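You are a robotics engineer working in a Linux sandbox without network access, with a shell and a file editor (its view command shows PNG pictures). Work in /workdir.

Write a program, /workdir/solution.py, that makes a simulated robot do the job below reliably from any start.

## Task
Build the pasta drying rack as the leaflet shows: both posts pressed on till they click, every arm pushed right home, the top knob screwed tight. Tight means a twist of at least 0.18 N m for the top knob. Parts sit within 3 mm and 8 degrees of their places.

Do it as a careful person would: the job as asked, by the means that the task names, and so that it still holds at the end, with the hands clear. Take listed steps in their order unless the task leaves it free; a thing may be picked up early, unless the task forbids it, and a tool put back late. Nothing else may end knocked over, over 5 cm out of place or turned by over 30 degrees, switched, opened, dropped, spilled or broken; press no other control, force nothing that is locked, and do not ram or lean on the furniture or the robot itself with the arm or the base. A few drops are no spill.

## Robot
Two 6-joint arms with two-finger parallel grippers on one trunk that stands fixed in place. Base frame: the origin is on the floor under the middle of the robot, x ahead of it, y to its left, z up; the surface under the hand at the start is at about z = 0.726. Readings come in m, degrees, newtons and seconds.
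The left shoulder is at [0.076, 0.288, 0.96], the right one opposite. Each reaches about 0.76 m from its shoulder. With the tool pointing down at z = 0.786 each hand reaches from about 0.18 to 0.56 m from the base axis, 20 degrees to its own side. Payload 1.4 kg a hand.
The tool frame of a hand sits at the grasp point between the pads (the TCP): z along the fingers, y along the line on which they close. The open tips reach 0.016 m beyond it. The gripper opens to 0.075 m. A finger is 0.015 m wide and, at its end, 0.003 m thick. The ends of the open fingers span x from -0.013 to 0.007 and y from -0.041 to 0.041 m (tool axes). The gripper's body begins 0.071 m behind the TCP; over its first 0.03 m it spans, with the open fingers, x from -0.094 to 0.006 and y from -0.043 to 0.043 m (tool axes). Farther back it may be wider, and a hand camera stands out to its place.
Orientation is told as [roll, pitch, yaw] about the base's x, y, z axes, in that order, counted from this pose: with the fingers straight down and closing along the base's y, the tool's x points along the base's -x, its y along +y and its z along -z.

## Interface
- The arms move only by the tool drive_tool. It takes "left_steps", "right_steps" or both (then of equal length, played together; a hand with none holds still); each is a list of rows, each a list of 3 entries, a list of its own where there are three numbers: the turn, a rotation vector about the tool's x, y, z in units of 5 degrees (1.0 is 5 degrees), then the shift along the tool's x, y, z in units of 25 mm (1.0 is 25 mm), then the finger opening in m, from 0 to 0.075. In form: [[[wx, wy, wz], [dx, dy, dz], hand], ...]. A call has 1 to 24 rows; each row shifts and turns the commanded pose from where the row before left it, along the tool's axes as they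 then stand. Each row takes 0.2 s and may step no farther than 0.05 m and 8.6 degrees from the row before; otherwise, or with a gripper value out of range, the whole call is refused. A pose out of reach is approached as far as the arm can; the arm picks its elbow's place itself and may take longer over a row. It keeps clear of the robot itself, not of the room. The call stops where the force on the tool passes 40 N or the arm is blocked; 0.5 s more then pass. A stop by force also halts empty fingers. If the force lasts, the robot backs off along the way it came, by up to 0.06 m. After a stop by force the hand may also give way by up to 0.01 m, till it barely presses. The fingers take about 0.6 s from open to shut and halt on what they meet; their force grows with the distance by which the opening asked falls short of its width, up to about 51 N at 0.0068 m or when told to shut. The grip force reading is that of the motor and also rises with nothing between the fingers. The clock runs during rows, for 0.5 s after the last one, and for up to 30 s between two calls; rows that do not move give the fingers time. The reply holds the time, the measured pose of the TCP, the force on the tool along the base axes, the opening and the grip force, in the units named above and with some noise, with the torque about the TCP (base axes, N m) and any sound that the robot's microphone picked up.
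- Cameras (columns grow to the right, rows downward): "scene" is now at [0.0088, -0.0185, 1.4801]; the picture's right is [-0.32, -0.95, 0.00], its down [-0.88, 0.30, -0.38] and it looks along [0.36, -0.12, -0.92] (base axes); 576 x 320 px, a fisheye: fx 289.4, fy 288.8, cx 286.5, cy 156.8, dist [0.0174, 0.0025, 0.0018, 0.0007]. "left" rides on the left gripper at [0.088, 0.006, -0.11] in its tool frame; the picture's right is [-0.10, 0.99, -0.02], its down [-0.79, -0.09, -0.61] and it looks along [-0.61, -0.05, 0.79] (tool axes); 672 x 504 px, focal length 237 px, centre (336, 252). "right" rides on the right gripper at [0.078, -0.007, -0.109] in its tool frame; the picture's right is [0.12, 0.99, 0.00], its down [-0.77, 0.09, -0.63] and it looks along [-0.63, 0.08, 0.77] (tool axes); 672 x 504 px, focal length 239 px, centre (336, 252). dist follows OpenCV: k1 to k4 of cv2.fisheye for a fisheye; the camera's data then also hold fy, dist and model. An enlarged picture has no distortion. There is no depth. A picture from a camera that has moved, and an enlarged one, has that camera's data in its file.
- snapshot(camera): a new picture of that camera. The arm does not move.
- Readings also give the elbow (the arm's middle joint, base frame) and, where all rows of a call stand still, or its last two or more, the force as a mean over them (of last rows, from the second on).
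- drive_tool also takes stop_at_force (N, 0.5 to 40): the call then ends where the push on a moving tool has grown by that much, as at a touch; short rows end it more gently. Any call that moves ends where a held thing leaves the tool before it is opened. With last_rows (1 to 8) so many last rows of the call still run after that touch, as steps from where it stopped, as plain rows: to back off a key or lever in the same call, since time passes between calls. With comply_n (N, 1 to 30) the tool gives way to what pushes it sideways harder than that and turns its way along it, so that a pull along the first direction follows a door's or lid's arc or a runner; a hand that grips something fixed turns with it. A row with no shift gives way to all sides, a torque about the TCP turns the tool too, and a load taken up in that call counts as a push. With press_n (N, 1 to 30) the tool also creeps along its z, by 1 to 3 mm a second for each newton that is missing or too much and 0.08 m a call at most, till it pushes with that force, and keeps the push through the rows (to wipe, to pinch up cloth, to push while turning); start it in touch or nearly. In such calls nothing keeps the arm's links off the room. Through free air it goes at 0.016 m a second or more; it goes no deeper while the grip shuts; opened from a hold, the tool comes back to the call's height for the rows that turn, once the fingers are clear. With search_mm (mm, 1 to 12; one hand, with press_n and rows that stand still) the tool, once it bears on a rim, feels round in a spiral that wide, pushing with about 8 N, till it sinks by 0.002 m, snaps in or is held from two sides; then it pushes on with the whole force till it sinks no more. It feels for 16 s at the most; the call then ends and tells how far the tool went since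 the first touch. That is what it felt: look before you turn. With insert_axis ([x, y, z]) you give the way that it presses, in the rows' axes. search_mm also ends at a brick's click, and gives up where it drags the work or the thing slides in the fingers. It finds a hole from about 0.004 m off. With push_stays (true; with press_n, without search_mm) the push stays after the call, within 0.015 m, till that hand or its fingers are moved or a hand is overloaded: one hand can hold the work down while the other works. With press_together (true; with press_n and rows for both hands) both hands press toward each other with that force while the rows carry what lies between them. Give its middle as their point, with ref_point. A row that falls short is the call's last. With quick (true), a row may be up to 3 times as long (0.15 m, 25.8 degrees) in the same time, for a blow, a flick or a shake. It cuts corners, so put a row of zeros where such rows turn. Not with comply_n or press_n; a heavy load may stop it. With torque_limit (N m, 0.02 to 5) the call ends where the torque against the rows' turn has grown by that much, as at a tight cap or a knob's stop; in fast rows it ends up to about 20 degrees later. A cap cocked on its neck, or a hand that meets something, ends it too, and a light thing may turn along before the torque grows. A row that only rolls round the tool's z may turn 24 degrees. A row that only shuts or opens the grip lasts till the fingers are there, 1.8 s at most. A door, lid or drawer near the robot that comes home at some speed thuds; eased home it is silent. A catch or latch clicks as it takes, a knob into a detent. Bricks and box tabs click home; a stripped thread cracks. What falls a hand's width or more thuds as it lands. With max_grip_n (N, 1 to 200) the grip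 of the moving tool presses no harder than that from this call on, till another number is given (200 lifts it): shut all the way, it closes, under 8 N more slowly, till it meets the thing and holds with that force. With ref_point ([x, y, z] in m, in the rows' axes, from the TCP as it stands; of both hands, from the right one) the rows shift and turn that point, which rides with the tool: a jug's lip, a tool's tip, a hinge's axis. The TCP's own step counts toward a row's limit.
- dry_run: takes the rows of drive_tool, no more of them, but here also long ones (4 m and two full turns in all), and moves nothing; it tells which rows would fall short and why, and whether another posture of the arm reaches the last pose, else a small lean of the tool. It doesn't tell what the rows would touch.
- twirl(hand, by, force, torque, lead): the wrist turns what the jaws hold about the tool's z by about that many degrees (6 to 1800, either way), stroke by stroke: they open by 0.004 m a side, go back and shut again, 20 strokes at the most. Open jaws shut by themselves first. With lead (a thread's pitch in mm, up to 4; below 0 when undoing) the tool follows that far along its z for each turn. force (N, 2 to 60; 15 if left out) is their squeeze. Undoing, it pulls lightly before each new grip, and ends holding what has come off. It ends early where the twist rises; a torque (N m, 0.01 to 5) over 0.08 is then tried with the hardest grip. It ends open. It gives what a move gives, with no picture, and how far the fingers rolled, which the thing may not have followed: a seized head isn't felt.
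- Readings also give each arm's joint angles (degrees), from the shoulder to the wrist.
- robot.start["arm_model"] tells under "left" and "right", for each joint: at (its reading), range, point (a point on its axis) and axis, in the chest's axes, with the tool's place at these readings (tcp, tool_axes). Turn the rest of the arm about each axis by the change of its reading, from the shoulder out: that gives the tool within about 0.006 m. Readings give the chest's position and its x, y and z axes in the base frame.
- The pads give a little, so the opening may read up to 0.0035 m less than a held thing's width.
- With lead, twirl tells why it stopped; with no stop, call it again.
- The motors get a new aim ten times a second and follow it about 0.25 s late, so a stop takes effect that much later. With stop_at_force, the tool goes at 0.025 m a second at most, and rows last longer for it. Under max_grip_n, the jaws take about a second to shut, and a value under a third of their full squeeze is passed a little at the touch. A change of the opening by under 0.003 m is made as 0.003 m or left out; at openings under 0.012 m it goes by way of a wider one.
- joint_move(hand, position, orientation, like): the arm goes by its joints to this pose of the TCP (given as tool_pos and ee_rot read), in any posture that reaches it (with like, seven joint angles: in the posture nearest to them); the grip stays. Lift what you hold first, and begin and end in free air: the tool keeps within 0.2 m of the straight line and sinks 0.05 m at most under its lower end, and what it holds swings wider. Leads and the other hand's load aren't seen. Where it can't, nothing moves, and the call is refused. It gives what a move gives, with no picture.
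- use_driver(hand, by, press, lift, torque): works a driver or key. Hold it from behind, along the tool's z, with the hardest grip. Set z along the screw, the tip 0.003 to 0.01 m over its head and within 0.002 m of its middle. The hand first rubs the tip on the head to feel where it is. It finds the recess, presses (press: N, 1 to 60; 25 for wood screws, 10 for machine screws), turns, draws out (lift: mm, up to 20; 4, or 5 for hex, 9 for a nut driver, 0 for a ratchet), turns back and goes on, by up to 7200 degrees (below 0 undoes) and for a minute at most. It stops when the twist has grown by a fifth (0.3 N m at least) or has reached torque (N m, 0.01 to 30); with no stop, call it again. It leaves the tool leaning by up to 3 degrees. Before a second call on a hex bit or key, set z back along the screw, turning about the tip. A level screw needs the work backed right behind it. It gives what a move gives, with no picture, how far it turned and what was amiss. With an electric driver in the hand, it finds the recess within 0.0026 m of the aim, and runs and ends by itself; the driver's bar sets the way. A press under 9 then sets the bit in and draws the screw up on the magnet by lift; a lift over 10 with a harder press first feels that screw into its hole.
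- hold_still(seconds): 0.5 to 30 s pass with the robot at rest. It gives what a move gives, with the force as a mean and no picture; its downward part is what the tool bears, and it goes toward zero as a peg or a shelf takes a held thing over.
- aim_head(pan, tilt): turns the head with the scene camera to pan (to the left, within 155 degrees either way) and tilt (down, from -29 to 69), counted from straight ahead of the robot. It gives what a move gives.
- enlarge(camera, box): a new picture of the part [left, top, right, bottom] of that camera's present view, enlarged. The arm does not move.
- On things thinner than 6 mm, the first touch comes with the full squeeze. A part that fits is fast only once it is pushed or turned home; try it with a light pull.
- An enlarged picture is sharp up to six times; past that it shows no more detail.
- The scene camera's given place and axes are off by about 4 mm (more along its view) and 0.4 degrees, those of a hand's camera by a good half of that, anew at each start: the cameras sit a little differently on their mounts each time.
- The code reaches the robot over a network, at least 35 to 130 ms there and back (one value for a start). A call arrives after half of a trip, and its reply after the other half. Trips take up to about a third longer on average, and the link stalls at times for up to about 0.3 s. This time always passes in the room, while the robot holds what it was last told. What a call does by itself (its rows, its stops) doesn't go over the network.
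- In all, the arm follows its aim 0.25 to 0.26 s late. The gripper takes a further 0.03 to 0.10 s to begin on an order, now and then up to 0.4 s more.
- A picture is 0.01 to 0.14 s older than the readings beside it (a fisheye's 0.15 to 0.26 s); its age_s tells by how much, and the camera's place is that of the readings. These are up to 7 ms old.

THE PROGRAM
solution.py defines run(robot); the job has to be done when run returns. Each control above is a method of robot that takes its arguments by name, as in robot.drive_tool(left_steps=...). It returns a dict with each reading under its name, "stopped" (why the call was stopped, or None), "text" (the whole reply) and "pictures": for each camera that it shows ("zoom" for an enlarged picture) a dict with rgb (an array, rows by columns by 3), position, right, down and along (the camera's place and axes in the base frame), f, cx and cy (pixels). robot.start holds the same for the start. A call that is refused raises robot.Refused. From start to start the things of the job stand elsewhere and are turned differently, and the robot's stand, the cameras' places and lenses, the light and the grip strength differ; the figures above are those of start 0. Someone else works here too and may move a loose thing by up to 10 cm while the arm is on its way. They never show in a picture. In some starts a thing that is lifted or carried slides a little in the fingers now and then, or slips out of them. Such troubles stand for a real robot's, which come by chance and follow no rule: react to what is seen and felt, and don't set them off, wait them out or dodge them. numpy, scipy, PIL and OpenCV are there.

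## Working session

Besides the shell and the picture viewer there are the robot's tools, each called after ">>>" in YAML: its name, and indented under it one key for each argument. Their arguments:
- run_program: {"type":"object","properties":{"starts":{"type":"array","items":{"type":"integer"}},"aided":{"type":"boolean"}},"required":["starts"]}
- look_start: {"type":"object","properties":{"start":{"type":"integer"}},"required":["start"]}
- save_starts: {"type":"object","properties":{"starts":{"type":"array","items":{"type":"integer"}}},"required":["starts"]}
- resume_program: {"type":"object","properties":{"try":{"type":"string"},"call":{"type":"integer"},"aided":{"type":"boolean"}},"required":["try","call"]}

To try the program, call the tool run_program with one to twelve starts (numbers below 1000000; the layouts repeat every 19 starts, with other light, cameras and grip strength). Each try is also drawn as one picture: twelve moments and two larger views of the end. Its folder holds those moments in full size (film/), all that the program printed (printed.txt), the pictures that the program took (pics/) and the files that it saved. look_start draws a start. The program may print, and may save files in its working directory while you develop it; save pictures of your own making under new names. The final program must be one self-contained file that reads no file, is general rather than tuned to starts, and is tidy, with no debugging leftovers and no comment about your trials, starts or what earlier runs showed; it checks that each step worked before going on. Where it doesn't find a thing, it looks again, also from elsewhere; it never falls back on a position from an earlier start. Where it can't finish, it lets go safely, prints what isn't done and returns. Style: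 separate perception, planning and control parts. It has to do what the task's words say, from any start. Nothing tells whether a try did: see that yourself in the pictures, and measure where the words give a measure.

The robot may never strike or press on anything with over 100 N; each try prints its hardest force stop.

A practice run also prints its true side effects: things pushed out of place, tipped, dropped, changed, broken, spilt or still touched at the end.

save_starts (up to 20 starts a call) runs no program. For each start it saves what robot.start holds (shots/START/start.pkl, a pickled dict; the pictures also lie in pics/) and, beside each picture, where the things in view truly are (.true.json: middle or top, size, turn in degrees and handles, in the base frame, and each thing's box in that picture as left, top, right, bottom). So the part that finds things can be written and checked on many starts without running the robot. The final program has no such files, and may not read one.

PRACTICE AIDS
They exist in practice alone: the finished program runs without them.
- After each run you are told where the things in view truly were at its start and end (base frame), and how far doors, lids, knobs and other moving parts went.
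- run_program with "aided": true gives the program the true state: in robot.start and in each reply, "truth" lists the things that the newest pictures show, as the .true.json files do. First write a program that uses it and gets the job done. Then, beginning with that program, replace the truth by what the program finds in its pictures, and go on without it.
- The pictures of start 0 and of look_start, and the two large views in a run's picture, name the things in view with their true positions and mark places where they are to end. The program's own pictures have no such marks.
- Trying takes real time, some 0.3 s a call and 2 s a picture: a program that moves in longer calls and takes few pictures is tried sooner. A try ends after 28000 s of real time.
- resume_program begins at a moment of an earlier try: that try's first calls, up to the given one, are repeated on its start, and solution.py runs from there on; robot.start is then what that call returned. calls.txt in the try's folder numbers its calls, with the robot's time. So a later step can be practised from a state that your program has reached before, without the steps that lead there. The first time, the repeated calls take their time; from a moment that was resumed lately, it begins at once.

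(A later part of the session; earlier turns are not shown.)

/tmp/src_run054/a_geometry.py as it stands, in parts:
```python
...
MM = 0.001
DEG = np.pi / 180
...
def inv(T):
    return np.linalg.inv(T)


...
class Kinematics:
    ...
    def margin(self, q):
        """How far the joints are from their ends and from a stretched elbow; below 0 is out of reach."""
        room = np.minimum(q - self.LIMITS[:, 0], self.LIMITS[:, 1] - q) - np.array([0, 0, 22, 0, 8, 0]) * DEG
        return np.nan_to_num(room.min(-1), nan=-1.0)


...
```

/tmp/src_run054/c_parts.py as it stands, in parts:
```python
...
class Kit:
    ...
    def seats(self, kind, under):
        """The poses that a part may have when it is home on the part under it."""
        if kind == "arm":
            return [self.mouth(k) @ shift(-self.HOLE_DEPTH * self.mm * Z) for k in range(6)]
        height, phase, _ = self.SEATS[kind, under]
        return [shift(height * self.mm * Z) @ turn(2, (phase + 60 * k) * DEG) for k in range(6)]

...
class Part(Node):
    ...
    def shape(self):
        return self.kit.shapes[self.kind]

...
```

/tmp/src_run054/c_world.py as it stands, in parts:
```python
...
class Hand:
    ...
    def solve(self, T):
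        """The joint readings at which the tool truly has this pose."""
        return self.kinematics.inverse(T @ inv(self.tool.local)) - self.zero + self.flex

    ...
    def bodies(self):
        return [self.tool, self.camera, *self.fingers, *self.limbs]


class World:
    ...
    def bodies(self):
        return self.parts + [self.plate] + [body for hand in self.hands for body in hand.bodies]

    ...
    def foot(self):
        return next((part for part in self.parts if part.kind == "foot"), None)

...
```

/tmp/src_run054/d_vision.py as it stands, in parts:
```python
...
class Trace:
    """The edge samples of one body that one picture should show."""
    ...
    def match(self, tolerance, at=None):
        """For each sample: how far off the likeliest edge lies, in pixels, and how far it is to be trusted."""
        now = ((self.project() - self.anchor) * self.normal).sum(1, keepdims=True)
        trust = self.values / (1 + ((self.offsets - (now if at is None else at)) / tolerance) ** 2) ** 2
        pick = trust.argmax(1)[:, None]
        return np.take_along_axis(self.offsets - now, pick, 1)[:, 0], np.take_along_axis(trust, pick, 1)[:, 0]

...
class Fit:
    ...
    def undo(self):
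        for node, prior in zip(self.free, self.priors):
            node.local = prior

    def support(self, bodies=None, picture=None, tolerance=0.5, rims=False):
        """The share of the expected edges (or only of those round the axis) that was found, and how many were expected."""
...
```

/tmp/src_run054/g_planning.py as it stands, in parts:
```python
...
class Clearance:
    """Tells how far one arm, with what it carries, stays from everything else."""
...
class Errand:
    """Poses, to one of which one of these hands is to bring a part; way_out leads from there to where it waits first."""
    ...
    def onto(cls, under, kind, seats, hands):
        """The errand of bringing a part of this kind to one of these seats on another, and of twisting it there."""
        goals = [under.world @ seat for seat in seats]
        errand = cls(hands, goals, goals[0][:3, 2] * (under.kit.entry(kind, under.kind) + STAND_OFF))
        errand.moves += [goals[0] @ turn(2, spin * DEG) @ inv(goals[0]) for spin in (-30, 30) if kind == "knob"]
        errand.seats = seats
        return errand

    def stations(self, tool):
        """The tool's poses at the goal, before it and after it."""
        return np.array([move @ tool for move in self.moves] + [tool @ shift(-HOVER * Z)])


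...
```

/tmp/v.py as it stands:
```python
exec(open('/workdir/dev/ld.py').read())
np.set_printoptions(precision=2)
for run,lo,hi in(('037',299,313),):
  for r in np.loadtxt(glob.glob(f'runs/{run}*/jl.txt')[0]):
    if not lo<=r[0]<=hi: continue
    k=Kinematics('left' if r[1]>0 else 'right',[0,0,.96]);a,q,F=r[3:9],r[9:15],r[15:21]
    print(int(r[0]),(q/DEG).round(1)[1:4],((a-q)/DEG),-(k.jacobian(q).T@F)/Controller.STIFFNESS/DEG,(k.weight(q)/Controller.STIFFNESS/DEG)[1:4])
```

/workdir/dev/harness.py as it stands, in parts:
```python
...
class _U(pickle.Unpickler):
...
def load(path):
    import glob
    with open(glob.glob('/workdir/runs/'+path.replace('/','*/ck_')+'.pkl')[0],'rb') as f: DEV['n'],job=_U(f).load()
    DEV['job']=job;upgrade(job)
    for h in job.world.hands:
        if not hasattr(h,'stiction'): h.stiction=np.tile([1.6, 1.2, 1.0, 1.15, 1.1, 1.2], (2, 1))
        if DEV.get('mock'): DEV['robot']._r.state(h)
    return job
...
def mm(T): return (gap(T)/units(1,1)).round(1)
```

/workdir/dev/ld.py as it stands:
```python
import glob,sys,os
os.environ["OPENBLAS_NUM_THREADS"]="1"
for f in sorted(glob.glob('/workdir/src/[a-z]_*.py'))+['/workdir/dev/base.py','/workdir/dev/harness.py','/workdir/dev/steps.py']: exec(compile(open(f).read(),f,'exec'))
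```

```bash
cd /workdir && dev/lg 054_start249 | awk -F'[# ]' '$2>=55 && $2<=100' | cut -c1-170; echo ...; dev/lg 054_start249 | awk -F'[# ]' '$2>=495 && $2<=610' | cut -c1-170; echo ...;  dev/lg 054_start249 | awk -F'[# ]' '$2>=905 && $2<=945'
```

```text
#57 0.95/1
#60 0.89/1
#62 calibrated [6, 6] 43.8 scale 1.0085 [1.7 -0.1 0.2 -4.8 -1.5 -2.3] [-1.8 0.4 0.1 1. 1.5 -7.6] {}
#62 checkpoint cal t=278 cpu=48
#62 hold foot left 1.2 37.2 tilt 180 61 [0.315 0.118 0.748]
#65 locate foot 0.95(247) 0.95(294) 0.95 [0.4 0. 0.8 0. 0. -0.1]
#68 take foot (([0.4, 0.3, 0.3, -0.2, 0.1, 0.1]), 0.0)
#68 Trouble: the fingers missed the foot
#68 checkpoint trouble68 t=294 cpu=48
#85 gone foot 0.27 403
#85 recovered {}
#85 hold foot left 2.2 36.5 tilt 160 61 [0.36 0.172 0.748]
#88 locate foot 0.90(242) 0.93(754) 0.90 [-1.2 -0.5 0.4 -0. 0.1 -0.3]
#92 take foot (([-0.3, -0.4, 0.7, 0.1, 0.4, -0.2]), 0.0372)
#94 in hand foot 0.87 [3.4 1.1 1.1 0.1 -0.1 -0.7]
#98 in hand foot 0.87 [0.1 0.2 -0.1 -0.1 -0.1 -0.5]
...
#496 look 0.82(121)/0.95(769) 0.93(46)/1.00(28) [0.7 0. 10.4 1.1 -0.7 0.1] doubt 0.74 [332.2 141.4 746.6]
#497 lean 3.5999999999999996 True [1.3 0.8 8.6 0.4 -0.5 -0.4] [1.6 -0.3 9.2 -0.2 -0.7 -0.1] [1.52 5.76 0.8 ] [-5.7 -7.77 -2.1 ]
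#498 lean 7.800000000000001 True [1.3 0.6 8. 0.2 -0.6 -0.2] [0.7 0.1 9.3 0. -0.7 -0.1] [-5.19 9.81 1.27] [5.43 -5.81 1.13]
#499 lean 12 True [1.8 1.3 7.3 1. -0.7 9.3] [0.1 1.9 6. -0.2 0.2 10.1] [-8.91 8.33 -0.23] [11.61 -7.29 2.02]
#500 lean 12 True [2.1 2. 6. 0.3 -0.6 -10.2] [2. -0.6 5.4 -0.8 0. -9.4] [-1.19 13.16 2.14] [-3.42 -15.78 -2.63]
#501 lean 13 True [1.7 0.7 5.5 1.1 -0.3 9. ] [-0.5 1.6 3.5 0.1 -0.1 10.2] [-9.47 8.44 -1.03] [12.44 -8.83 2.29]
#502 lean 13 True [2.6 0.9 4.3 -0.1 -0.7 -9.6] [0.6 -1.2 2.2 -1. 0.1 -9.2] [-1.21 13.88 2.17] [-2.69 -16.84 -2.38]
#503 lean 14 True [1.4 0.3 3.7 1.2 -0.4 8.1] [-2.1 1.1 -0.7 -0.2 0.2 10. ] [-9.54 10. -0.49] [12.38 -9.31 3.06]
#504 lean 14 True [2. 0.1 2.5 0.2 -0.7 -9.9] [-0.4 -1.2 -0.9 -1.1 0.1 -9.4] [-1.8 14.71 2.04] [-2.95 -17.78 -2.25]
#505 lean 15 True [0.3 -0.5 1.4 0.8 -0. 8.7] [-2.1 1.5 -2.2 0.3 -0.1 9.7] [-10.12 11.34 0.48] [12.8 -11.19 3.52]
#506 lean 15 True [0.5 -0.7 -0.2 0.4 -0.4 -10.7] [0.5 -0.9 -2.3 -0.9 0.2 -9.4] [-2.26 16.18 2.81] [-2.65 -18.56 -2.24]
#507 lean 16 True [0.2 -1.1 -0.6 1.2 -0.2 8.5] [-1.8 1.6 -4.3 -0.3 0.3 10.6] [-10.05 11.95 -0.36] [13.39 -11.46 2.97]
#508 lean 16 True [0.4 -1.4 -1. -0.3 -0.3 -10.5] [-0.6 -1. -3.8 -0.9 0.4 -9.6] [-3.03 16.93 2.79] [-2. -19.36 -2.25]
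#509 lean 12.8 True [-0.4 -1. -0.4 0.7 0.1 -0.8] [-2.1 0.9 -4.9 0.2 0.4 0.2] [-8.48 7.75 -0.54] [12.39 -7.33 3.25]
#510 lean 6.4 True [-0.2 -0.9 -0.6 0.2 0.1 -0.3] [-1. 0.3 -4.7 0. 0.3 0. ] [0.58 6.61 -0.5 ] [-1.93 -10.98 -2.04]
#511 lean 0 True [-0.2 -0.3 -0.2 -0. 0. -0. ] [-1. 0.8 -4.1 -0. 0.3 0.1] [3.65 0.86 -0.95] [-3.24 -4.35 -1.57]
#516 rack 0.95(826)/0.90(994)/0.95(1069) [333.1 143. 746.6] lon0.5 arm0.6(0.99,0.99,38) arm0.5 arm-0.2(0.96,0.91,21) arm0.5 arm0.4 arm0.4 hub0.3
#521 pair True [0.3 0.1 0.6 1.2 -0.5 -0. ] [0.1 -0. -0.2 1.2 -0.4 0. ]
#521 checkpoint pair9 t=2067 cpu=82
#521 hold short post left 7.6 25.0 tilt 105 44 [0.451 0.336 0.745]
#524 locate short post 0.88(153) 0.89(166) 0.88 [-2.1 -0.8 0.3 0.3 -0.4 0. ]
#527 take short post (([-0.1, 0.3, -0.6, 0.7, 0.2, -0.2]), 0.0247)
#530 in hand short post 0.81 [-0.3 0.5 0.8 -0.4 -0.1 0.5]
#530 Trouble: the short post can't be brought to its seat as it is held
#530 checkpoint trouble530 t=2087 cpu=85
#536 find turn [0.48 0.5 0.5 0.51 0.53 0.56 0.68 0.94 0.64 0.55 0.5 0.5 0.48 0.49 0.48]
#541 in hand short post 0.83 [-0.1 0. -0. 0. 0. 0.1]
#556 find turn [0.48 0.49 0.49 0.49 0.51 0.55 0.66 0.94 0.64 0.54 0.5 0.49 0.48 0.48 0.49]
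#556 recovered {}
#556 hold short post left 8.9 25.0 tilt 105 44 [0.454 0.335 0.745]
#559 locate short post 0.88(156) 0.89(169) 0.88 [-1.7 -0.1 1.1 0.1 -0.3 -0. ]
#563 take short post (([-0.6, -0.3, -0.2, 0.1, 0.1, -0. ]), 0.0247)
#566 in hand short post 0.82 [0.2 -0.1 0.8 0.1 -0.2 2.6]
#566 Trouble: the short post can't be brought to its seat as it is held
#566 checkpoint trouble566 t=2216 cpu=108
#572 find turn [0.48 0.5 0.5 0.51 0.53 0.56 0.66 0.94 0.64 0.55 0.51 0.5 0.48 0.48 0.48]
#577 in hand short post 0.80 [-0.1 0.1 -0. -0. -0. 0.5]
#591 find turn [0.48 0.49 0.49 0.49 0.51 0.54 0.71 0.94 0.64 0.55 0.5 0.49 0.47 0.48 0.49]
#591 recovered {}
#591 hold short post left 9.7 22.2 tilt 90 44 [0.459 0.335 0.746]
#594 locate short post 0.92(173) 0.92(185) 0.92 [-1.2 0.2 0.9 0. -0.2 -0.1]
#597 take short post (([-0.4, 0.2, 0.1, 0.4, 0.3, 0.1]), 0.0247)
#599 in hand short post 0.89 [0.8 0.2 1. 0.1 -0.2 1.2]
#603 in hand short post 0.87 [-0.1 0.1 -0.1 0.1 0.1 0.4]
#610 locate short post 0.90(180) 0.91(257) 0.90 [1.6 2.6 1.4 -0.1 -0.4 -0.4]
#610 hold short post left 2.5 27.3 tilt 130 44 [0.373 0.51 0.747]
...
#914 rack 0.87(1020)/0.86(225) [329.3 141.6 746.8] lon0.8 arm1.0 arm0.4 arm0.6 arm0.4 arm0.6 arm0.4 arm0.4 arm0.7 arm0.3 arm0.5 hub0.6 hub-0.0 sho0.5
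#916 face -1.310285062654792 [7.492 -5.327 -0. ]
#916 hold arm left 4.0 95.5 tilt 250 29 [0.248 0.485 0.746]
#918 hold arm right 1.2 97.9 tilt 230 29 [0.449 -0.186 0.746]
#921 locate arm 0.99(120) 0.94(171) 0.99 [-0.5 3.5 1.8 -0.5 -0.6 0.1]
#922 locate arm 0.97(126) 0.97(193) 0.97 [3.5 -3.1 -0.6 -0.2 -0.4 0. ]
#923 drive_tool {'left hand out of reach, approached as far as the arm can': "row 4 (row 4: the arm would meet the robot's body; short by 0.01 m and 0.0 degrees)"}
#923 Trouble: a pose was out of reach
#923 checkpoint trouble923 t=3675 cpu=219
#929 find turn [0.43 0.44 0.44 0.42 0.44 0.48 0.6 0.9 0.57 0.46 0.44 0.42 0.43 0.41 0.41]
#945 find turn [0.43 0.44 0.44 0.43 0.44 0.49 0.6 0.9 0.57 0.46 0.44 0.42 0.43 0.41 0.41]
#945 recovered {}
#945 face -1.5574913720478085 [7.347 -4.764 -0. ]
#945 hold arm left 4.2 84.9 tilt 115 29 [0.248 0.485 0.746]
```

```bash
cd /workdir && W=260 dev/lg 054_start249 | awk -F'[# ]' '$2>=1380' | sed 's/arm[-0-9.]* //g'
```

```text
#1382 rack 0.93(1273)/0.93(1364) [314.6 142.2 746.9] lon1.0 hub1.1 hub0.7 kno1.3(0.98,0.98,27) sho0.5
#1387 lean 6 True [-1.5 3.5 1.8 1.1 0.3 -45.2] [-2.06 -9.89 1.22]
#1388 lean 0 True [-1. 2.1 2. 0.8 0.7 -45.4] [-3.18 -10.22 -0.16]
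#1393 rack 0.94(1265)/0.92(1356) [314.5 142.5 746.9] lon1.0 hub1.1 hub0.7 kno1.0(0.98,0.98,23) sho0.5
#1399 lean 6 True [1. 7.8 1.9 1.4 0.4 -44. ] [-2.08 -8.82 0.6 ]
#1400 lean 0 True [0.4 3.6 2.7 1.3 0.1 -44.2] [2.02 7.35 3.26]
#1404 find turn [0.44 0.9 0.89 0.46 0.39 0.39 0.37 0.37 0.35 0.36 0.36 0.35 0.37 0.37 0.37]
#1404 rack 0.95(1302)/0.92(1454) [311.4 148.1 746.8] lon1.0 hub1.1 hub0.7 kno0.8(1.00,1.00,29) sho0.5
#1410 lean 4.8 True [0.2 -0.2 1.1 -0.1 -0.1 30.1] [-0.64 -1.42 1.54]
#1411 lean 10.4 True [-0.1 0.5 0.8 -0.1 0.1 30.1] [-2.62 -4.59 5.23]
#1412 lean 16 True [0. -0.9 0.8 -0.2 0.1 30.1] [-2.15 -3.14 11.32]
#1413 lean 16 True [0.4 0.9 1.1 0.1 -0.2 26.1] [1.76 0.32 15.41]
#1414 lean 16 True [0.5 0.7 1.4 0.2 0. 22.2] [2.68 2.21 16.27]
#1415 lean 16 True [0.8 0.8 0.6 0.8 0.2 17.6] [3.08 2.1 16.51]
#1416 lean 16 True [0.9 0.8 -0. 0.7 0.1 13.3] [2.9 2.53 16.22]
#1417 lean 16 True [1.4 0.7 -1. 0.7 0. 9.6] [2.94 2.49 16.56]
#1418 lean 16 True [1.7 0.7 -1.7 0.3 -0.2 5.8] [3.1 2.19 16.46]
#1419 lean 16 True [1.7 0.5 -2.4 0.4 -0.3 1.4] [2.98 3.24 16.12]
#1420 lean 16 True [0.8 0.3 -3.5 0.4 -0. -2.5] [1.05 -1.17 12.57]
#1421 lean 16 True [0.2 0.1 -3.9 0.5 0.1 -6.3] [1.83 -0.67 13.62]
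#1422 lean 16 True [-2. -0.2 -4.1 0.6 0.6 -10.2] [0.77 -2.56 13.13]
#1423 lean 16 True [-1.6 -0.6 -5. 0.5 0.3 -14.8] [0.29 -4.19 12.42]
#1423 tighten 16 0.1 [0.23 0.33 0.2 0.1 0.2 0.25 0.21 0.2 0.27 0.3 0.28]
#1424 lean 16 True [-1.4 -0.2 -5. 0.5 0.3 -14.9] [0.93 -2.96 14.01]
#1425 lean 10.4 True [-1.1 -0.9 -4.7 0.3 0.2 -15.1] [0.21 -4.56 7.53]
#1426 lean 4.8 True [-1.4 -1.4 -4.7 0.2 0.3 -15.6] [-1.18 -7.9 1.01]
#1427 lean 0 True [-1.7 -0.4 -4.4 -0.2 0.2 -15.8] [-1.86 -6.81 0.13]
#1431 rack 0.90(1334)/0.92(810) [309.2 143.4 746.8] lon1.0 hub1.1 hub0.7 kno1.2(0.98,0.98,32) sho0.6
#1433 checkpoint knob18 t=6367 cpu=322
#1433 checkpoint end t=6367 cpu=322
#1433 undone: 
```

```bash
cd /workdir && cat > dev/q6.py <<'E'
exec(open('/workdir/dev/ld.py').read())
os.chdir('/tmp/mock')
for tag in ('trouble530','trouble566'):
    job=load('054_start249/'+tag);w=job.world;p=job.planner
    h=[h for h in w.hands if h.held][0];post=[x for x in w.rack if x.kind=='long post'][0]
    e=Errand.onto(post,'short post',w.kit.seats('short post','long post'),w.hands)
    hold=job.skills.latest[0]
    print(tag,'grasp diff',mm(inv(hold.grasp)@inv(h.held.local)), 'part frame',mm(hold.grasp@h.held.local))
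    room=Clearance(w,h,load=np.zeros((0,4)))
    for g in e.goals:
        for G in (hold.grasp,inv(h.held.local)):
            q=h.solve(e.stations(g@G));print('   ',np.allclose(g,hold.goal,atol=2e-3),(h.kinematics.margin(q)/DEG).round(1),(room(q)/MM).round(1))
E
python dev/q6.py
```

```text
trouble530 grasp diff [0.5 1.4 0.3 8.5 0.5 2.2] part frame [ 0.2  0.2  0.7 -0.1 -0.5  8.8]
    True [9.8 9.8 7. ] [ 5.2 12.6 24.2]
    True [ 7.4  7.4 -0.9] [    4.9    30.  -1000. ]
    False [-16.   -8.7 -17.5] [-1000. -1000. -1000.]
    False [-16.6  -9.1 -18. ] [-1000. -1000. -1000.]
    False [ -8.8  -8.9 -27. ] [-1000. -1000. -1000.]
    False [  4.2   4.2 -11.7] [   -1.6    10.3 -1000. ]
    False [-57.5 -65.3 -57.3] [-1000. -1000. -1000.]
    False [-51.7 -58.3 -57.3] [-1000. -1000. -1000.]
    False [-57.3 -57.3 -57.3] [-1000. -1000. -1000.]
    False [-57.3 -57.3 -57.3] [-1000. -1000. -1000.]
    False [-44.2 -51.1 -57.1] [-1000. -1000. -1000.]
    False [-49.6 -56.6 -68.8] [-1000. -1000. -1000.]
trouble566 grasp diff [ 0.1  1.  -0.1  6.4  0.3  1.4] part frame [ 0.4  0.3  0.1  0.2 -0.3  6.6]
    True [7.9 7.9 7.6] [ 5.2 18.  24. ]
    True [ 7.1  7.1 -5.4] [    4.8    30.  -1000. ]
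    False [-16.6  -9.2 -18. ] [-1000. -1000. -1000.]
    False [-16.8  -9.3 -18.1] [-1000. -1000. -1000.]
    False [  0.5   0.4 -22.4] [    2.2    15.2 -1000. ]
    False [  3.9   3.9 -10. ] [   -3.1     9.9 -1000. ]
    False [-55.6 -63.1 -57.3] [-1000. -1000. -1000.]
    False [-51.8 -58.1 -74.7] [-1000. -1000. -1000.]
    False [-57.3 -57.3 -57.3] [-1000. -1000. -1000.]
    False [-57.3 -57.3 -57.3] [-1000. -1000. -1000.]
    False [-46.9 -53.9 -61.6] [-1000. -1000. -1000.]
    False [-51.2 -58.3 -57.3] [-1000. -1000. -1000.]
```

```bash
cd /workdir && f(){ echo == $1; dev/lg 054_start$1 | awk -F'[# ]' "\$2>=$2 && \$2<=$3" | grep -v "find turn\|checkpoint" | cut -c1-170; }; f 251 585 720; f 258 515 600; f 256 155 200; f 265 100 140; f 265 680 730
```

```text
== 251
#590 look 0.96(552)/0.95(313) 0.57(65)/0.00(0) [2.4 -0.2 13.9 0.7 -0.7 0.6] doubt 0.66 [301.4 -109.6 756.1]
#598 look 0.95(545)/0.94(308) 0.56(68)/0.00(0) [-0.1 0.1 14.5 0.8 0. 0.4] doubt 0.67 [301.4 -109.6 756.2]
#599 creep [-0.9 0.9 11.2 1.1 -0.3 0.3]
#600 creep [-0.5 0.4 11.1 0.9 -0.5 0.2]
#601 creep [0. -0.2 11.1 0.9 -0.4 0.3]
#602 lean 0 True [-2.3 -1.2 12. -0.5 0.7 0.1] [2.03 -4.51 2.6 ]
#603 lean 2.0 True [-1.9 0.6 10.6 0. 0.7 1.3] [-1.03 4.29 0.06]
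#604 lean 4 True [3.6 4.4 1.5 0.7 -1.2 -1.7] [-1.27 -0.62 3.22]
#605 lean 0 True [2. 2. 0.7 0.5 -0.3 -1.7] [-1.41 -0.12 3.1 ]
#607 look 0.94(494)/0.94(305) 0.44(74)/0.00(0) [0.5 0.4 1.5 0.4 -0.2 -0.9] doubt 0.43 [300.5 -107.5 756.1]
#609 in hand short post 0.45 [0.5 0.7 -3. 0. -0.1 0.4]
#609 Trouble: the short post has slipped
#619 look 0.96(540)/0.95(323) 0.54(62)/0.00(0) [1. 1.3 14.2 1. -0.2 -0.3] doubt 0.70 [300.2 -108.1 756.2]
#624 in hand short post 0.52 [-1.3 -2.1 -0.6 -0.1 -0.5 -0.4]
#640 recovered {}
#640 hold short post right 1.3 25.1 tilt 140 44 [0.463 -0.005 0.777]
#644 locate short post 0.82(154) 0.85(188) 0.82 [1.1 -1.6 1.7 0.2 -0.2 -0.5]
#648 take short post (([-0.4, -0.1, 0.9, -0.2, -1.7, 0. ]), 0.0251)
#651 in hand short post 0.49 [0.9 -0.8 1.3 -0.7 -0.3 -0.1]
#655 in hand short post 0.58 [0. -0.3 0.1 -1. -0.2 -0. ]
#657 look 0.95(601)/0.93(401) 0.84(58)/0.00(0) [-1.5 3.2 34.5 -1.1 -0.1 0.7] doubt 0.65 [300.1 -108.3 756. ]
#662 look 0.93(503)/0.93(417) 0.73(72)/0.00(0) [-0.6 -0.9 15.7 0. 0.3 -0.7] doubt 0.59 [300.1 -108.2 755.9]
#667 look 0.93(501)/0.95(397) 0.72(72)/0.00(0) [-0.2 -0.3 14.8 0.2 0.3 -1. ] doubt 0.60 [300.1 -108.2 755.9]
#668 creep [0.3 0.2 11.7 0.6 0.5 -1.3]
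#669 creep [0.4 0.1 9.6 0.1 -0.1 -0.1]
#670 lean 0 True [0.6 0.4 6.9 0. -0.2 -0.1] [0.78 1.32 2.21]
#671 lean 2.0 True [0.2 -0.6 1.7 -0.2 -0. 1.4] [1.01 4.23 2.54]
#672 lean 0 True [0.2 -0.1 1.5 -0.2 0.1 1.4] [0.25 -0.21 -0.21]
#674 look 0.94(453)/0.95(369) 0.48(81)/0.00(0) [-0.1 0. 1.6 -0.2 0. 1.4] doubt 0.43 [300.1 -108.2 755.8]
#676 in hand short post 0.45 [0. 0.3 0. 0.7 0.1 -0.1]
#678 look 0.93(466)/0.95(363) 0.45(81)/0.00(0) [-0.1 0.3 1.6 0.6 0.1 1.3] doubt 0.67 [299.7 -108.2 755.9]
#678 Trouble: the short post and its seat aren't both seen
#688 look 0.94(503)/0.95(398) 0.73(66)/0.00(0) [0.4 -0.3 14.6 0.7 0.5 1. ] doubt 0.66 [298.7 -109. 755.9]
#694 in hand short post 0.47 [-0. 0.3 -0.1 0.8 0.2 0.1]
#709 recovered {}
#709 hold short post left 1.5 25.3 tilt 145 44 [0.461 -0.004 0.777]
#713 locate short post 0.84(126) 0.82(501) 0.84 [-1.5 -1.5 -0.2 0.6 0.1 -0.7]
#715 take short post (([-0. , -0.6, -0.1, 0.1, -0. , -0.2]), 0.0252)
#718 in hand short post 0.61 [-0.5 1.4 0.2 -0.1 -0.5 -0.4]
== 258
#518 rack 0.89(135)/0.93(1222) [349.1 -59. 756.7] lon0.8 arm0.7 arm1.4 arm0.3 arm0.8 arm0.8 arm1.1 hub0.4 sho0.3(0.84,0.82,129)
#520 hold hub right 11.5 10.3 tilt 70 72 [0.568 -0.013 0.756]
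#524 locate hub 0.53(229) 0.51(243) 0.53 [-3. 2.9 -0.6 -0.4 -0.3 0.2]
#525 locate hub 0.47(229)/0.56(224) 0.45(249)/0.85(932) 0.51 [-3.4 3.4 0.3 -0.3 -0.5 0.4]
#525 Trouble: the hub isn't where it was
#542 recovered {}
#542 hold arm left 9.2 121.8 tilt 210 29 [0.365 0.024 0.924]
#546 rack 0.90(157)/0.94(1275) [349.1 -59.1 756.5] lon0.8 arm1.0 arm1.3 arm0.5 arm0.8 arm0.9 arm0.9 hub0.4 sho0.3
#548 take arm (([-0.5, 0.5, -0.3, -0.2, 0.1, 0.2]), 0.0106)
#554 rack 0.89(137)/0.94(1269) [321.9 -41.2 756.4] lon0.8 arm0.8 arm1.3 arm0.5 arm0.7 arm0.7 arm0.2 hub0.4 sho0.3
#556 hold hub left 3.4 12.4 tilt 60 72 [0.553 -0.012 0.77 ]
#559 locate hub 0.25(229) 0.30(246) 0.25 [-0.5 -2.4 -0.4 0.4 0.2 0.2]
#560 locate hub 0.29(229)/0.58(221) 0.27(245)/0.86(843) 0.43 [-4.4 -1.7 -1.7 0.1 -0.5 0.1]
#560 Trouble: the hub isn't where it was
#595 recovered {}
#595 hold hub left 0.6 21.2 tilt 132 72 [0.577 -0.016 0.745]
#598 locate hub 0.92(241) 0.92(251) 0.92 [-1.2 0.4 3.4 -0. -0.4 0.2]
== 256
#155 lean 0 True [-1. 0.3 0.6 0. 0.1 -0.2] [-2.8 5.1 -0.24]
#159 rack 0.92(101)/0.00(0) [408.9 88.9 747.1] lon0.5(0.92,0.87,20)
#161 hold hub left 0.3 21.8 tilt 140 73 [0.502 0.504 0.747]
#164 locate hub 0.94(240) 0.93(282) 0.94 [3.5 1.4 -2.7 -0. 0.8 -0.5]
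#167 take hub (([0.1, -0.6, 0.4, 0.1, -0.1, -0.1]), 0.0541)
#169 in hand hub 0.89 [0.9 0.3 -0.2 -0.2 -0.2 -0.2]
#170 drive_tool {'stopped': 'stopped in row 7 (left hand): the held thing left the tool; the commanded pose is now the measured one', 'stopped in row 7 (left hand)': 'the
#170 Trouble: stopped in row 7 (left hand): the held thing left the tool; the commanded pose is now the measured one
#187 recovered {}
#187 hold hub left 1.5 22.4 tilt 156 73 [0.531 0.421 0.745]
#190 locate hub 0.92(240) 0.91(310) 0.92 [2.7 -0.4 0.2 0.3 0.7 -0.4]
#192 take hub (([-1. , -0.2, -0.5, -0.2, -0.1, -0.2]), 0.0541)
#194 in hand hub 0.92 [0.6 -0. -0.6 0. -0.1 0.1]
#197 in hand hub 0.93 [-0.1 0. -0. -0. 0.1 -0. ]
#199 look 0.91(211)/0.93(427) 0.95(238)/0.93(67) [1.2 2.9 65. 0.1 0.1 1.5] doubt 0.28 [410.6 90.3 746.8]
== 265
#106 locate long post 0.97(173) 0.86(439) 0.97 [-1.5 -1.2 1.4 0.5 -0.1 -0.1]
#106 hold long post left 2.7 82.2 tilt 120 45 [0.587 0.375 0.738]
#110 locate long post 0.96(213) 0.91(451) 0.96 [2.9 1.3 1.7 -0.2 0.5 0. ]
#113 take long post (([-0.3, -0.1, -0.5, 0.3, 0.5, -0. ]), 0.0263)
#114 drive_tool {'stopped': 'stopped in row 8 (left hand): the held thing left the tool; the commanded pose is now the measured one', 'stopped in row 8 (left hand)': 'the
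#114 Trouble: stopped in row 8 (left hand): the held thing left the tool; the commanded pose is now the measured one
#131 recovered {}
#131 hold long post left 3.0 103.1 tilt 120 45 [0.589 0.373 0.738]
#134 locate long post 0.94(219) 0.91(465) 0.94 [0.9 0.8 -0.1 0.1 0.5 -0.8]
#137 take long post (([-0.2, -0.9, -0.2, 0.1, -0.2, 0.1]), 0.0263)
#139 in hand long post 0.89 [-0.4 -2.6 1.5 -1.1 -0.3 -0.4]
== 265
#681 in hand short post 0.53 [-0.4 -0. -0. -0. 0.2 0.4]
#683 look 0.96(601)/0.94(782) 0.91(40)/0.94(62) [-2.4 1. 38.6 -0.5 -0. 0.1] doubt 0.25 [354.1 -64.2 751.3]
#688 look 0.92(562)/0.94(741) 0.56(69)/0.94(56) [0.2 -0.7 15.7 0.1 0.1 -0.6] doubt 0.28 [354.1 -64.3 751.3]
#689 creep [0.1 0.5 13.1 -0.2 0.2 -0.1]
#690 creep [0.3 -0.2 12. -0.7 0.3 0.1]
#691 creep [0. -0.2 10.6 -0.6 0.5 -0.2]
#692 lean 0 True [1.7 2.8 11.5 0.3 -0.5 0. ] [3.61 -1.83 2.26]
#693 lean 2.0 True [0.2 0.6 4.6 -0.1 0.4 2. ] [4.78 -3.11 0.91]
#694 lean 0 True [0. 0.7 3.3 -0. -0. 2.2] [5.05 -3.42 0.05]
#696 look 0.89(461)/0.93(740) 0.44(87)/0.92(38) [-0.1 -0.1 3.3 0. 0.1 1.8] doubt 0.27 [355.1 -64.1 751.2]
#698 in hand short post 0.40 [-0.7 -0.2 -0. -0.1 0.4 0.2]
#698 Trouble: the short post has slipped
#708 look 0.93(576)/0.94(747) 0.61(60)/0.95(42) [0.4 0.6 17.9 0.2 0. 1.8] doubt 0.34 [355. -64. 751.1]
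#714 in hand short post 0.63 [0.1 -0.1 0. -0. 0. -0.2]
#729 recovered {}
#729 hold short post left 3.5 28.4 tilt 120 45 [0.484 0.113 0.749]
```

```bash
cd /workdir && cat dev/v.py; python dev/v.py 054_start251 3 0.9 607.0 657.0 674.0 && cp view/a.png view/b.png && python dev/v.py 054_start265 3 0.9 683.0 688.0 696.0 && python - <<'E'
import cv2,numpy as np
cv2.imwrite('/workdir/view/a.png',np.vstack([cv2.imread('/workdir/view/b.png'),cv2.imread('/workdir/view/a.png')]))
E
```

```text
import sys,glob,cv2,numpy as np
d=glob.glob('/workdir/runs/'+sys.argv[1])[0];cols=int(sys.argv[2]);sc=float(sys.argv[3]);ims=[]
for n in sys.argv[4:]:
    n,*k=n.split('.')
    for f in sorted(glob.glob(d+'/f%04d_*%s.jpg'%(int(n),''.join(k)))):
        im=cv2.imread(f);im=cv2.resize(im,None,fx=sc*672/im.shape[1],fy=sc*672/im.shape[1],interpolation=cv2.INTER_AREA);cv2.putText(im,f.split('/')[-1],(2,12),0,0.45,(0,255,255));ims.append(im)
H=max(i.shape[0] for i in ims);W=max(i.shape[1] for i in ims);rows=-(-len(ims)//cols);o=np.zeros((rows*H,cols*W,3),np.uint8)
for k,i in enumerate(ims): o[k//cols*H:k//cols*H+i.shape[0],k%cols*W:k%cols*W+i.shape[1]]=i
cv2.imwrite('/workdir/view/a.png',o)
```

View /workdir/view/a.png

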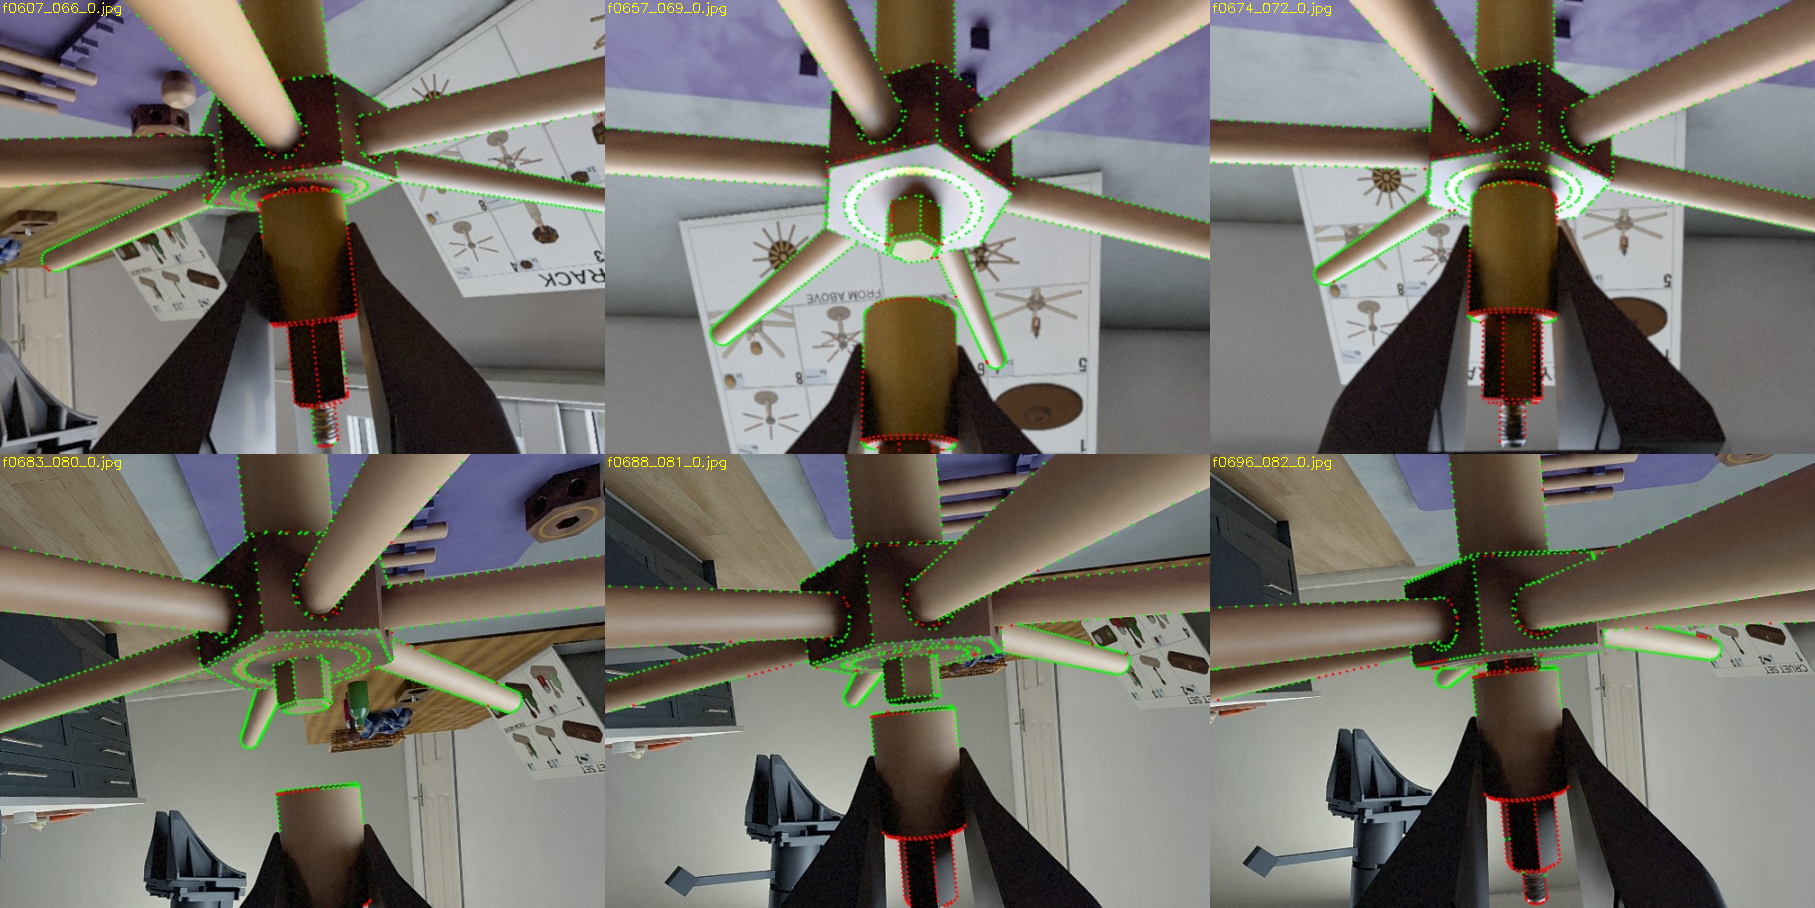

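```bash
cd /workdir && python - <<'E'
import glob,re,numpy as np
for run in ('051','053','054'):
    d={}
    for f in glob.glob(f'runs/{run}*/dev.txt'):
        for l in open(f):
            m=re.match(r'#\d+ in hand ([a-z ]+) ([0-9.]+) ',l)
            if m: d.setdefault(m[1],[]).append(float(m[2]))
    for k in sorted(d): print(run,k,len(d[k]),np.percentile(d[k],[0,2,10,25,50,90]).round(2))
E
diff /tmp/src_run053/d_vision.py src/d_vision.py; cat dev/q4.py | head -40
```

```text
051 arm 292 [0.73 0.82 0.89 0.92 0.94 0.97]
051 foot 22 [0.76 0.76 0.77 0.79 0.82 0.86]
051 hub 48 [0.78 0.79 0.82 0.86 0.88 0.91]
051 knob 44 [0.26 0.27 0.31 0.38 0.84 0.99]
051 long post 36 [0.73 0.75 0.77 0.8  0.84 0.92]
051 short post 40 [0.55 0.57 0.66 0.74 0.78 0.91]
053 arm 334 [0.61 0.73 0.81 0.91 0.94 0.97]
053 foot 22 [0.78 0.78 0.8  0.8  0.82 0.85]
053 hub 48 [0.77 0.8  0.81 0.84 0.9  0.92]
053 knob 32 [0.78 0.8  0.9  0.92 0.96 0.99]
053 long post 47 [0.7  0.71 0.75 0.8  0.86 0.93]
053 short post 44 [0.5  0.56 0.64 0.72 0.8  0.93]
054 arm 305 [0.72 0.76 0.86 0.9  0.93 0.95]
054 foot 22 [0.78 0.78 0.79 0.81 0.83 0.87]
054 hub 49 [0.76 0.8  0.83 0.86 0.89 0.92]
054 knob 31 [0.65 0.7  0.81 0.9  0.93 0.96]
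054 long post 38 [0.75 0.75 0.77 0.8  0.85 0.92]
054 short post 59 [0.4  0.45 0.49 0.61 0.68 0.89]
75c75,78
<         """How much a step of colour looks like this body's edge, from 0 to 1."""
---
>         """How much a step of colour looks like this body's edge, from 0 to 1.
> 
>         Pale wood is warm in colour, less so where it glints, and it isn't black as seen by the hand that holds it.
>         """
79c82,86
<             value = value * np.clip((inside[..., 1] - 0.02) / 0.15, 0.15, 1)
---
>             light, warm = inside[..., 0], inside[..., 1]
>             wood = (warm - 0.02 + 0.35 * np.maximum(light - 5, 0)) / 0.15
>             if self.body.parent and self.body.parent is self.picture.camera.parent:
>                 wood = np.minimum(wood, (light - 3.75) / 0.4)
>             value = value * np.clip(wood, 0.15, 1)
exec(open('dev/ld.py').read())
import json
f=sorted(glob.glob('runs/053_start246/k0951_*'))[-1]
fit,w=_U(open(f,'rb')).load(); part=fit.bodies[-1]; fit.undo(); hand=w.hands[0]
part.local=part.local@inv(nudge(np.array([-4,0.8,1.4,0.5,1.1,0.1])*units(1,1)))
job=load('053_start246/end'); job.eyes.world=w
ns=iter((945,946))
def shoot(h,*a):
    z=zoom('053_start246',next(ns)); return Picture(z,h.camera if h else w.scene)
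job.eyes.shoot=shoot; log=print
print(job.eyes.in_hand(hand))
```

```bash
cd /workdir && cat > dev/q7.py <<'E'
exec(open('/workdir/dev/ld.py').read())
os.chdir('/workdir')
MODE=[0]
def strength(self, before, after, inside):
    step = np.square(after - before).sum(-1)
    value = 0.6 * step / (step + 0.035 ** 2) + 0.4 * step / (step + 0.2 ** 2)
    if self.body.shape.pale:
        light, warm = inside[..., 0], inside[..., 1]
        wood = (warm - 0.02 + 0.35 * np.maximum(light - 5, 0)) / 0.15
        if self.body.parent and self.body.parent is self.picture.camera.parent:
            if MODE[0]==0: wood = np.minimum(wood, (light - 3.75) / 0.4)
            if MODE[0]==2: wood = np.maximum(wood, np.minimum(0.7,(4.2-light) / 0.3))
        value = value * np.clip(wood, 0.15, 1)
    return value
Trace.strength=strength
kind=sys.argv[1];R=[]
for d in sorted(glob.glob('runs/05[134]_*'))[int(sys.argv[2])::2]:
    lines=open(d+'/dev.txt').read().split('\n');cur=None;ns=[]
    for l in lines:
        m=re.match(r'#(\d+) hold ([a-z ]+) (left|right)',l)
        if m: cur=m[2]
        m=re.match(r'#(\d+) look',l)
        if m and cur==kind: ns.append(int(m[1]))
    for n in ns[1:2]+ns[2:][-1:]:
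        fit,w=_U(open(sorted(glob.glob(d+'/k%04d_*'%n))[-1],'rb')).load();part=fit.bodies[-1];row=[]
        for MODE[0] in (0,1,2):
            fit.undo();fit.run();row.append((fit.support([part],fit.pictures[0])[0],inv(w.foot.world)@part.world))
        R.append([r[0] for r in row])
        print(d[5:],n,np.round(R[-1],2),mm(inv(row[1][1])@row[0][1]),mm(inv(row[1][1])@row[2][1]))
print(np.percentile(R,[0,10,25,50],axis=0).T)
E
(python dev/q7.py "short post" 0 > /tmp/a.txt 2>&1 &); python dev/q7.py "short post" 1 > /tmp/b.txt 2>&1; sleep 8; cat /tmp/a.txt /tmp/b.txt | sed 's/  */ /g;s/start//'
```

```text
051_210 471 [0.73 0.8 0.88] [ 0. -0. 0. 0. -0.1 -0. ] [-0. -0. 0. -0. 0.1 -0.1]
051_210 490 [0.62 0.71 0.86] [ 0. 0. 0.2 0. -0. 0. ] [-0. 0. -0. -0. 0. 0.]
051_212 598 [0.76 0.85 0.88] [ 0. 0. -0. 0.1 -0.2 0.1] [ 0. 0. -0. 0. 0.1 -0.1]
051_212 635 [0.57 0.73 0.76] [-0. 0.1 -0. 0.1 -0. 0. ] [ 0. 0. -0. 0. 0. 0.]
051_216 560 [0.72 0.83 0.92] [ 0.1 -0. 0. -0. -0.2 0. ] [ 0. -0. -0. -0. 0.1 -0. ]
051_216 577 [0.52 0.68 0.79] [-0. 0. -0.1 -0. -0.1 0. ] [ 0. -0. -0.1 -0. -0. 0. ]
051_220 527 [0.77 0.93 0.96] [ 0. -0. 0. -0. -0.1 0.3] [ 0. -0. -0. -0. 0.1 0. ]
051_220 538 [0.72 0.9 0.91] [-0. 0. 0. 0. 0.1 -0. ] [ 0. 0. -0. 0. 0. 0.]
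051_222 468 [0.74 0.83 0.86] [-0.1 0.1 0.1 -0. -0. -0. ] [ 0. -0. -0. -0. -0. -0.]
051_222 476 [0.56 0.67 0.73] [-0. 0. 0.1 0. -0. -0. ] [-0. 0. 0. 0. 0. 0.]
051_224 610 [0.8 0.96 0.96] [-0. 0. 0. -0. -0.1 -0. ] [-0. -0. 0. -0. -0. 0.]
051_224 651 [0.74 0.93 0.93] [ 0. 0.1 -0. -0.1 -0. -0. ] [ 0. -0. 0. -0. -0. 0.]
053_228 618 [0.63 0.67 0.76] [ 0.1 0.2 0. 0. -0.2 -0. ] [-0. 0. 0. 0.1 0.2 0.1]
053_228 626 [0.57 0.65 0.69] [ 0. 0. 0.1 -0. -0. -0. ] [ 0. 0. 0. -0. 0. 0.]
053_230 537 [0.87 0.96 0.98] [-0. 0. -0. -0. -0. -0.1] [-0. -0. -0. -0. 0. 0.]
053_230 546 [0.86 0.96 0.97] [-0. 0. 0. -0. 0. -0.] [-0. -0. -0. -0. 0. 0.]
053_233 534 [0.72 0.79 0.8 ] [-0. -0. 0. -0. 0. -0.2] [-0. -0. -0. 0. -0. 0.]
053_233 539 [0.61 0.7 0.71] [-0. -0. 0. -0. 0. -0.1] [ 0. -0. 0. 0. -0. -0.]
053_236 564 [0.63 0.77 0.81] [ 0. -0. 0. -0. -0. -0.1] [-0. 0. 0. 0. -0. 0.]
053_236 573 [0.57 0.68 0.72] [-0. -0. 0. -0. 0. 0.] [-0. 0. -0. 0. 0. 0.]
053_241 492 [0.7 0.82 0.84] [ 0. 0. 0. 0. -0. -0.1] [ 0. 0. 0. -0. 0. 0.1]
053_241 503 [0.59 0.71 0.74] [ 0. 0. 0.1 -0. 0. 0. ] [ 0. -0. -0. 0. -0. 0.]
053_244 623 [0.71 0.76 0.89] [-0. 0.1 0. 0.1 0. -0. ] [ 0.1 -0.1 -0.1 0.2 0.3 0.2]
053_244 636 [0.57 0.61 0.75] [ 0. 0. 0.1 0. -0. -0. ] [ 0. -0. -0.1 0. 0.1 0. ]
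054_248 501 [0.87 0.96 0.96] [-0. -0. 0. -0. 0. 0.2] [ 0. 0. -0. 0. -0. 0.]
054_248 518 [0.83 0.93 0.94] [-0. 0. 0.2 -0.1 0. 0.1] [ 0. 0. -0. 0. 0. 0.]
054_250 558 [0.78 0.88 0.93] [ 0. 0. 0.2 0.1 -0.1 0.2] [-0. -0. -0. -0. 0. 0.]
054_250 563 [0.68 0.74 0.89] [-0. 0. 0.1 0. 0. -0. ] [-0. -0. -0. -0. 0.1 0. ]
054_253 529 [0.82 0.93 0.96] [-0. 0. 0. 0. -0. -0.1] [-0. -0.1 -0. 0.1 -0.1 -0.3]
054_253 549 [0.59 0.78 0.84] [ 0. -0.1 0. 0. -0. -0. ] [-0. -0. 0. 0. -0. -0.]
054_256 559 [0.62 0.71 0.77] [-0.3 -0.1 0. 0. -0.1 0.2] [-0. 0. -0. -0. 0.1 -0.1]
054_256 583 [0.54 0.68 0.74] [-0. -0. 0. 0. -0. 0.] [ 0. 0. -0. -0. -0. -0.]
054_258 493 [0.83 0.9 0.93] [-0. -0. 0. 0. 0. 0.1] [-0. 0. 0. 0. 0. 0.]
054_258 510 [0.76 0.82 0.86] [ 0. 0.1 0.3 -0.1 0. 0.1] [-0. 0. -0. 0. 0. 0.]
054_261 524 [0.68 0.76 0.84] [-0. 0. -0. -0.1 0. -0.2] [-0. 0. 0. 0.1 0. -0.1]
054_261 536 [0.53 0.54 0.62] [ 0. -0. 0.3 0. -0. -0.1] [ 0. 0. -0. 0. 0. -0.]
[[0.522 0.563 0.592 0.702]
 [0.544 0.667 0.71 0.786]
 [0.62 0.726 0.759 0.859]]
051_211 598 [0.74 0.86 0.88] [ 0. -0. -0.1 0. 0. -0.1] [-0. 0. 0. -0. 0. 0.]
051_211 606 [0.65 0.76 0.79] [-0. 0. 0. 0. -0. -0.1] [-0. 0. 0. -0. -0. -0.]
051_215 487 [0.79 0.95 0.99] [ 0. 0.2 0.2 -0.4 0. 0.2] [ 0. -0. -0. 0.1 -0. -0. ]
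051_215 500 [0.6 0.93 0.97] [ 0. -0. 0. -0.1 0. 0.1] [-0. 0. 0. -0. -0. 0.]
051_219 520 [0.8 0.88 0.91] [ 0. 0. -0. -0. -0. -0.] [ 0. 0. -0. -0. -0. 0.]
051_219 536 [0.69 0.78 0.82] [ 0. -0. 0. -0. -0. -0.] [-0. -0. 0. -0. 0. -0.]
051_221 556 [0.81 0.92 0.96] [-0. -0. 0. -0. 0. -0.] [-0. -0. 0. -0. 0. 0.]
051_221 564 [0.69 0.83 0.88] [-0. 0. -0. -0. 0. 0.] [-0. -0. -0. 0. 0. 0.]
051_223 581 [0.84 0.92 0.96] [ 0.1 0. 0. 0. -0. -0.1] [ 0. -0. 0. -0. -0. 0.]
051_223 595 [0.78 0.85 0.86] [ 0. 0. 0.1 0.1 0. -0. ] [ 0. -0. -0. -0. 0. -0.]
051_226 482 [0.7 0.83 0.87] [-0.1 0.1 0. 0.1 0. 0.1] [-0. 0. -0. 0.1 0.1 -0. ]
051_226 488 [0.51 0.67 0.72] [-0. 0. -0. 0. -0. 0.] [-0. -0. -0. 0. 0. -0.]
053_229 485 [0.74 0.82 0.86] [ 0. -0. -0. 0. -0. -0.] [ 0. -0. -0. 0. -0. -0.]
053_229 502 [0.67 0.75 0.81] [ 0. 0. 0.2 -0. 0. 0. ] [ 0. 0. -0. 0. 0. -0.]
053_232 625 [0.67 0.76 0.88] [ 0.1 -0.2 0. -0.1 -0.1 -0. ] [-0. 0. -0. -0.1 -0.1 0. ]
053_232 631 [0.57 0.67 0.78] [ 0. -0. 0.1 0. -0. -0. ] [-0. 0. -0.1 0. -0. 0. ]
053_235 532 [0.68 0.72 0.76] [ 0. -0. -0. -0. 0. -0.] [ 0. -0. -0. 0. 0.1 0.1]
053_235 552 [0.57 0.62 0.69] [-0. 0. 0. 0. 0. 0.] [ 0. -0. -0. 0. -0. 0.]
053_237 548 [0.74 0.84 0.91] [-0.2 0.1 0. 0.1 0.3 0. ] [-0.3 0.1 0.1 -0. -0. -0. ]
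053_237 562 [0.61 0.79 0.86] [ 0. 0. -0.1 0.1 0.1 0. ] [-0. 0. -0. 0. 0.1 -0. ]
053_243 513 [0.73 0.81 0.93] [-0. 0. 0.2 0. 0.1 -0.1] [-0. 0. 0.1 0. -0. 0. ]
053_243 527 [0.63 0.71 0.85] [-0. 0. 0.1 0. 0. 0. ] [-0. -0. 0. 0. 0. -0.]
053_246 633 [0.7 0.89 0.89] [-0.1 0.3 0.2 -0.3 -0.3 0.2] [ 0. -0. -0. -0. -0. -0.]
053_246 663 [0.71 0.9 0.9 ] [-0. 0.1 0.1 -0. -0. 0. ] [-0. -0. -0. -0. 0. -0.]
054_249 630 [0.8 0.93 0.94] [-0. 0. 0.1 -0. -0. 0. ] [-0. 0. 0. -0. 0. 0.]
054_249 642 [0.63 0.79 0.81] [-0. -0. 0.1 0. 0. -0. ] [ 0. -0. -0. 0. 0. 0.]
054_251 590 [0.57 0.75 0.83] [0.1 0.4 0.2 0.2 0.6 0.7] [ 0. 0. -0. 0.3 0. -0.1]
054_251 746 [0.57 0.86 0.95] [-0. -0. 0. -0.1 -0.1 -0. ] [-0. -0. -0. -0. -0.1 -0. ]
054_254 555 [0.72 0.84 0.92] [-0. 0. 0. -0. 0. 0.] [ 0. -0. 0. -0. 0. -0.]
054_254 563 [0.67 0.84 0.92] [ 0. -0. 0.1 -0. 0. 0.1] [ 0. 0. -0. -0. 0. -0.]
054_257 559 [0.82 0.92 0.92] [ 0. -0. -0. -0. 0. -0.2] [0. 0. 0. 0. 0. 0.]
054_257 571 [0.86 0.94 0.94] [ 0.1 -0. 0. -0. -0. -0. ] [ 0. 0. -0. -0. -0. 0.]
054_259 568 [0.74 0.87 0.92] [-0. -0. -0. -0.1 0.2 0.1] [ 0. -0.1 -0. 0. 0. -0.1]
054_259 578 [0.66 0.8 0.86] [-0. -0. 0.1 -0. 0. -0. ] [ 0. -0. -0. 0. -0. -0.]
054_265 688 [0.56 0.6 0.75] [ 0. 0. -0. 0. -0. 0.] [ 0. 0. 0. 0. -0. 0.]
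054_265 771 [0.5 0.54 0.64] [-0. 0. -0. -0. -0. -0.] [-0. 0. 0. 0. -0. 0.1]
[[0.502 0.566 0.622 0.69 ]
 [0.542 0.669 0.756 0.828]
 [0.638 0.757 0.815 0.88 ]]
```

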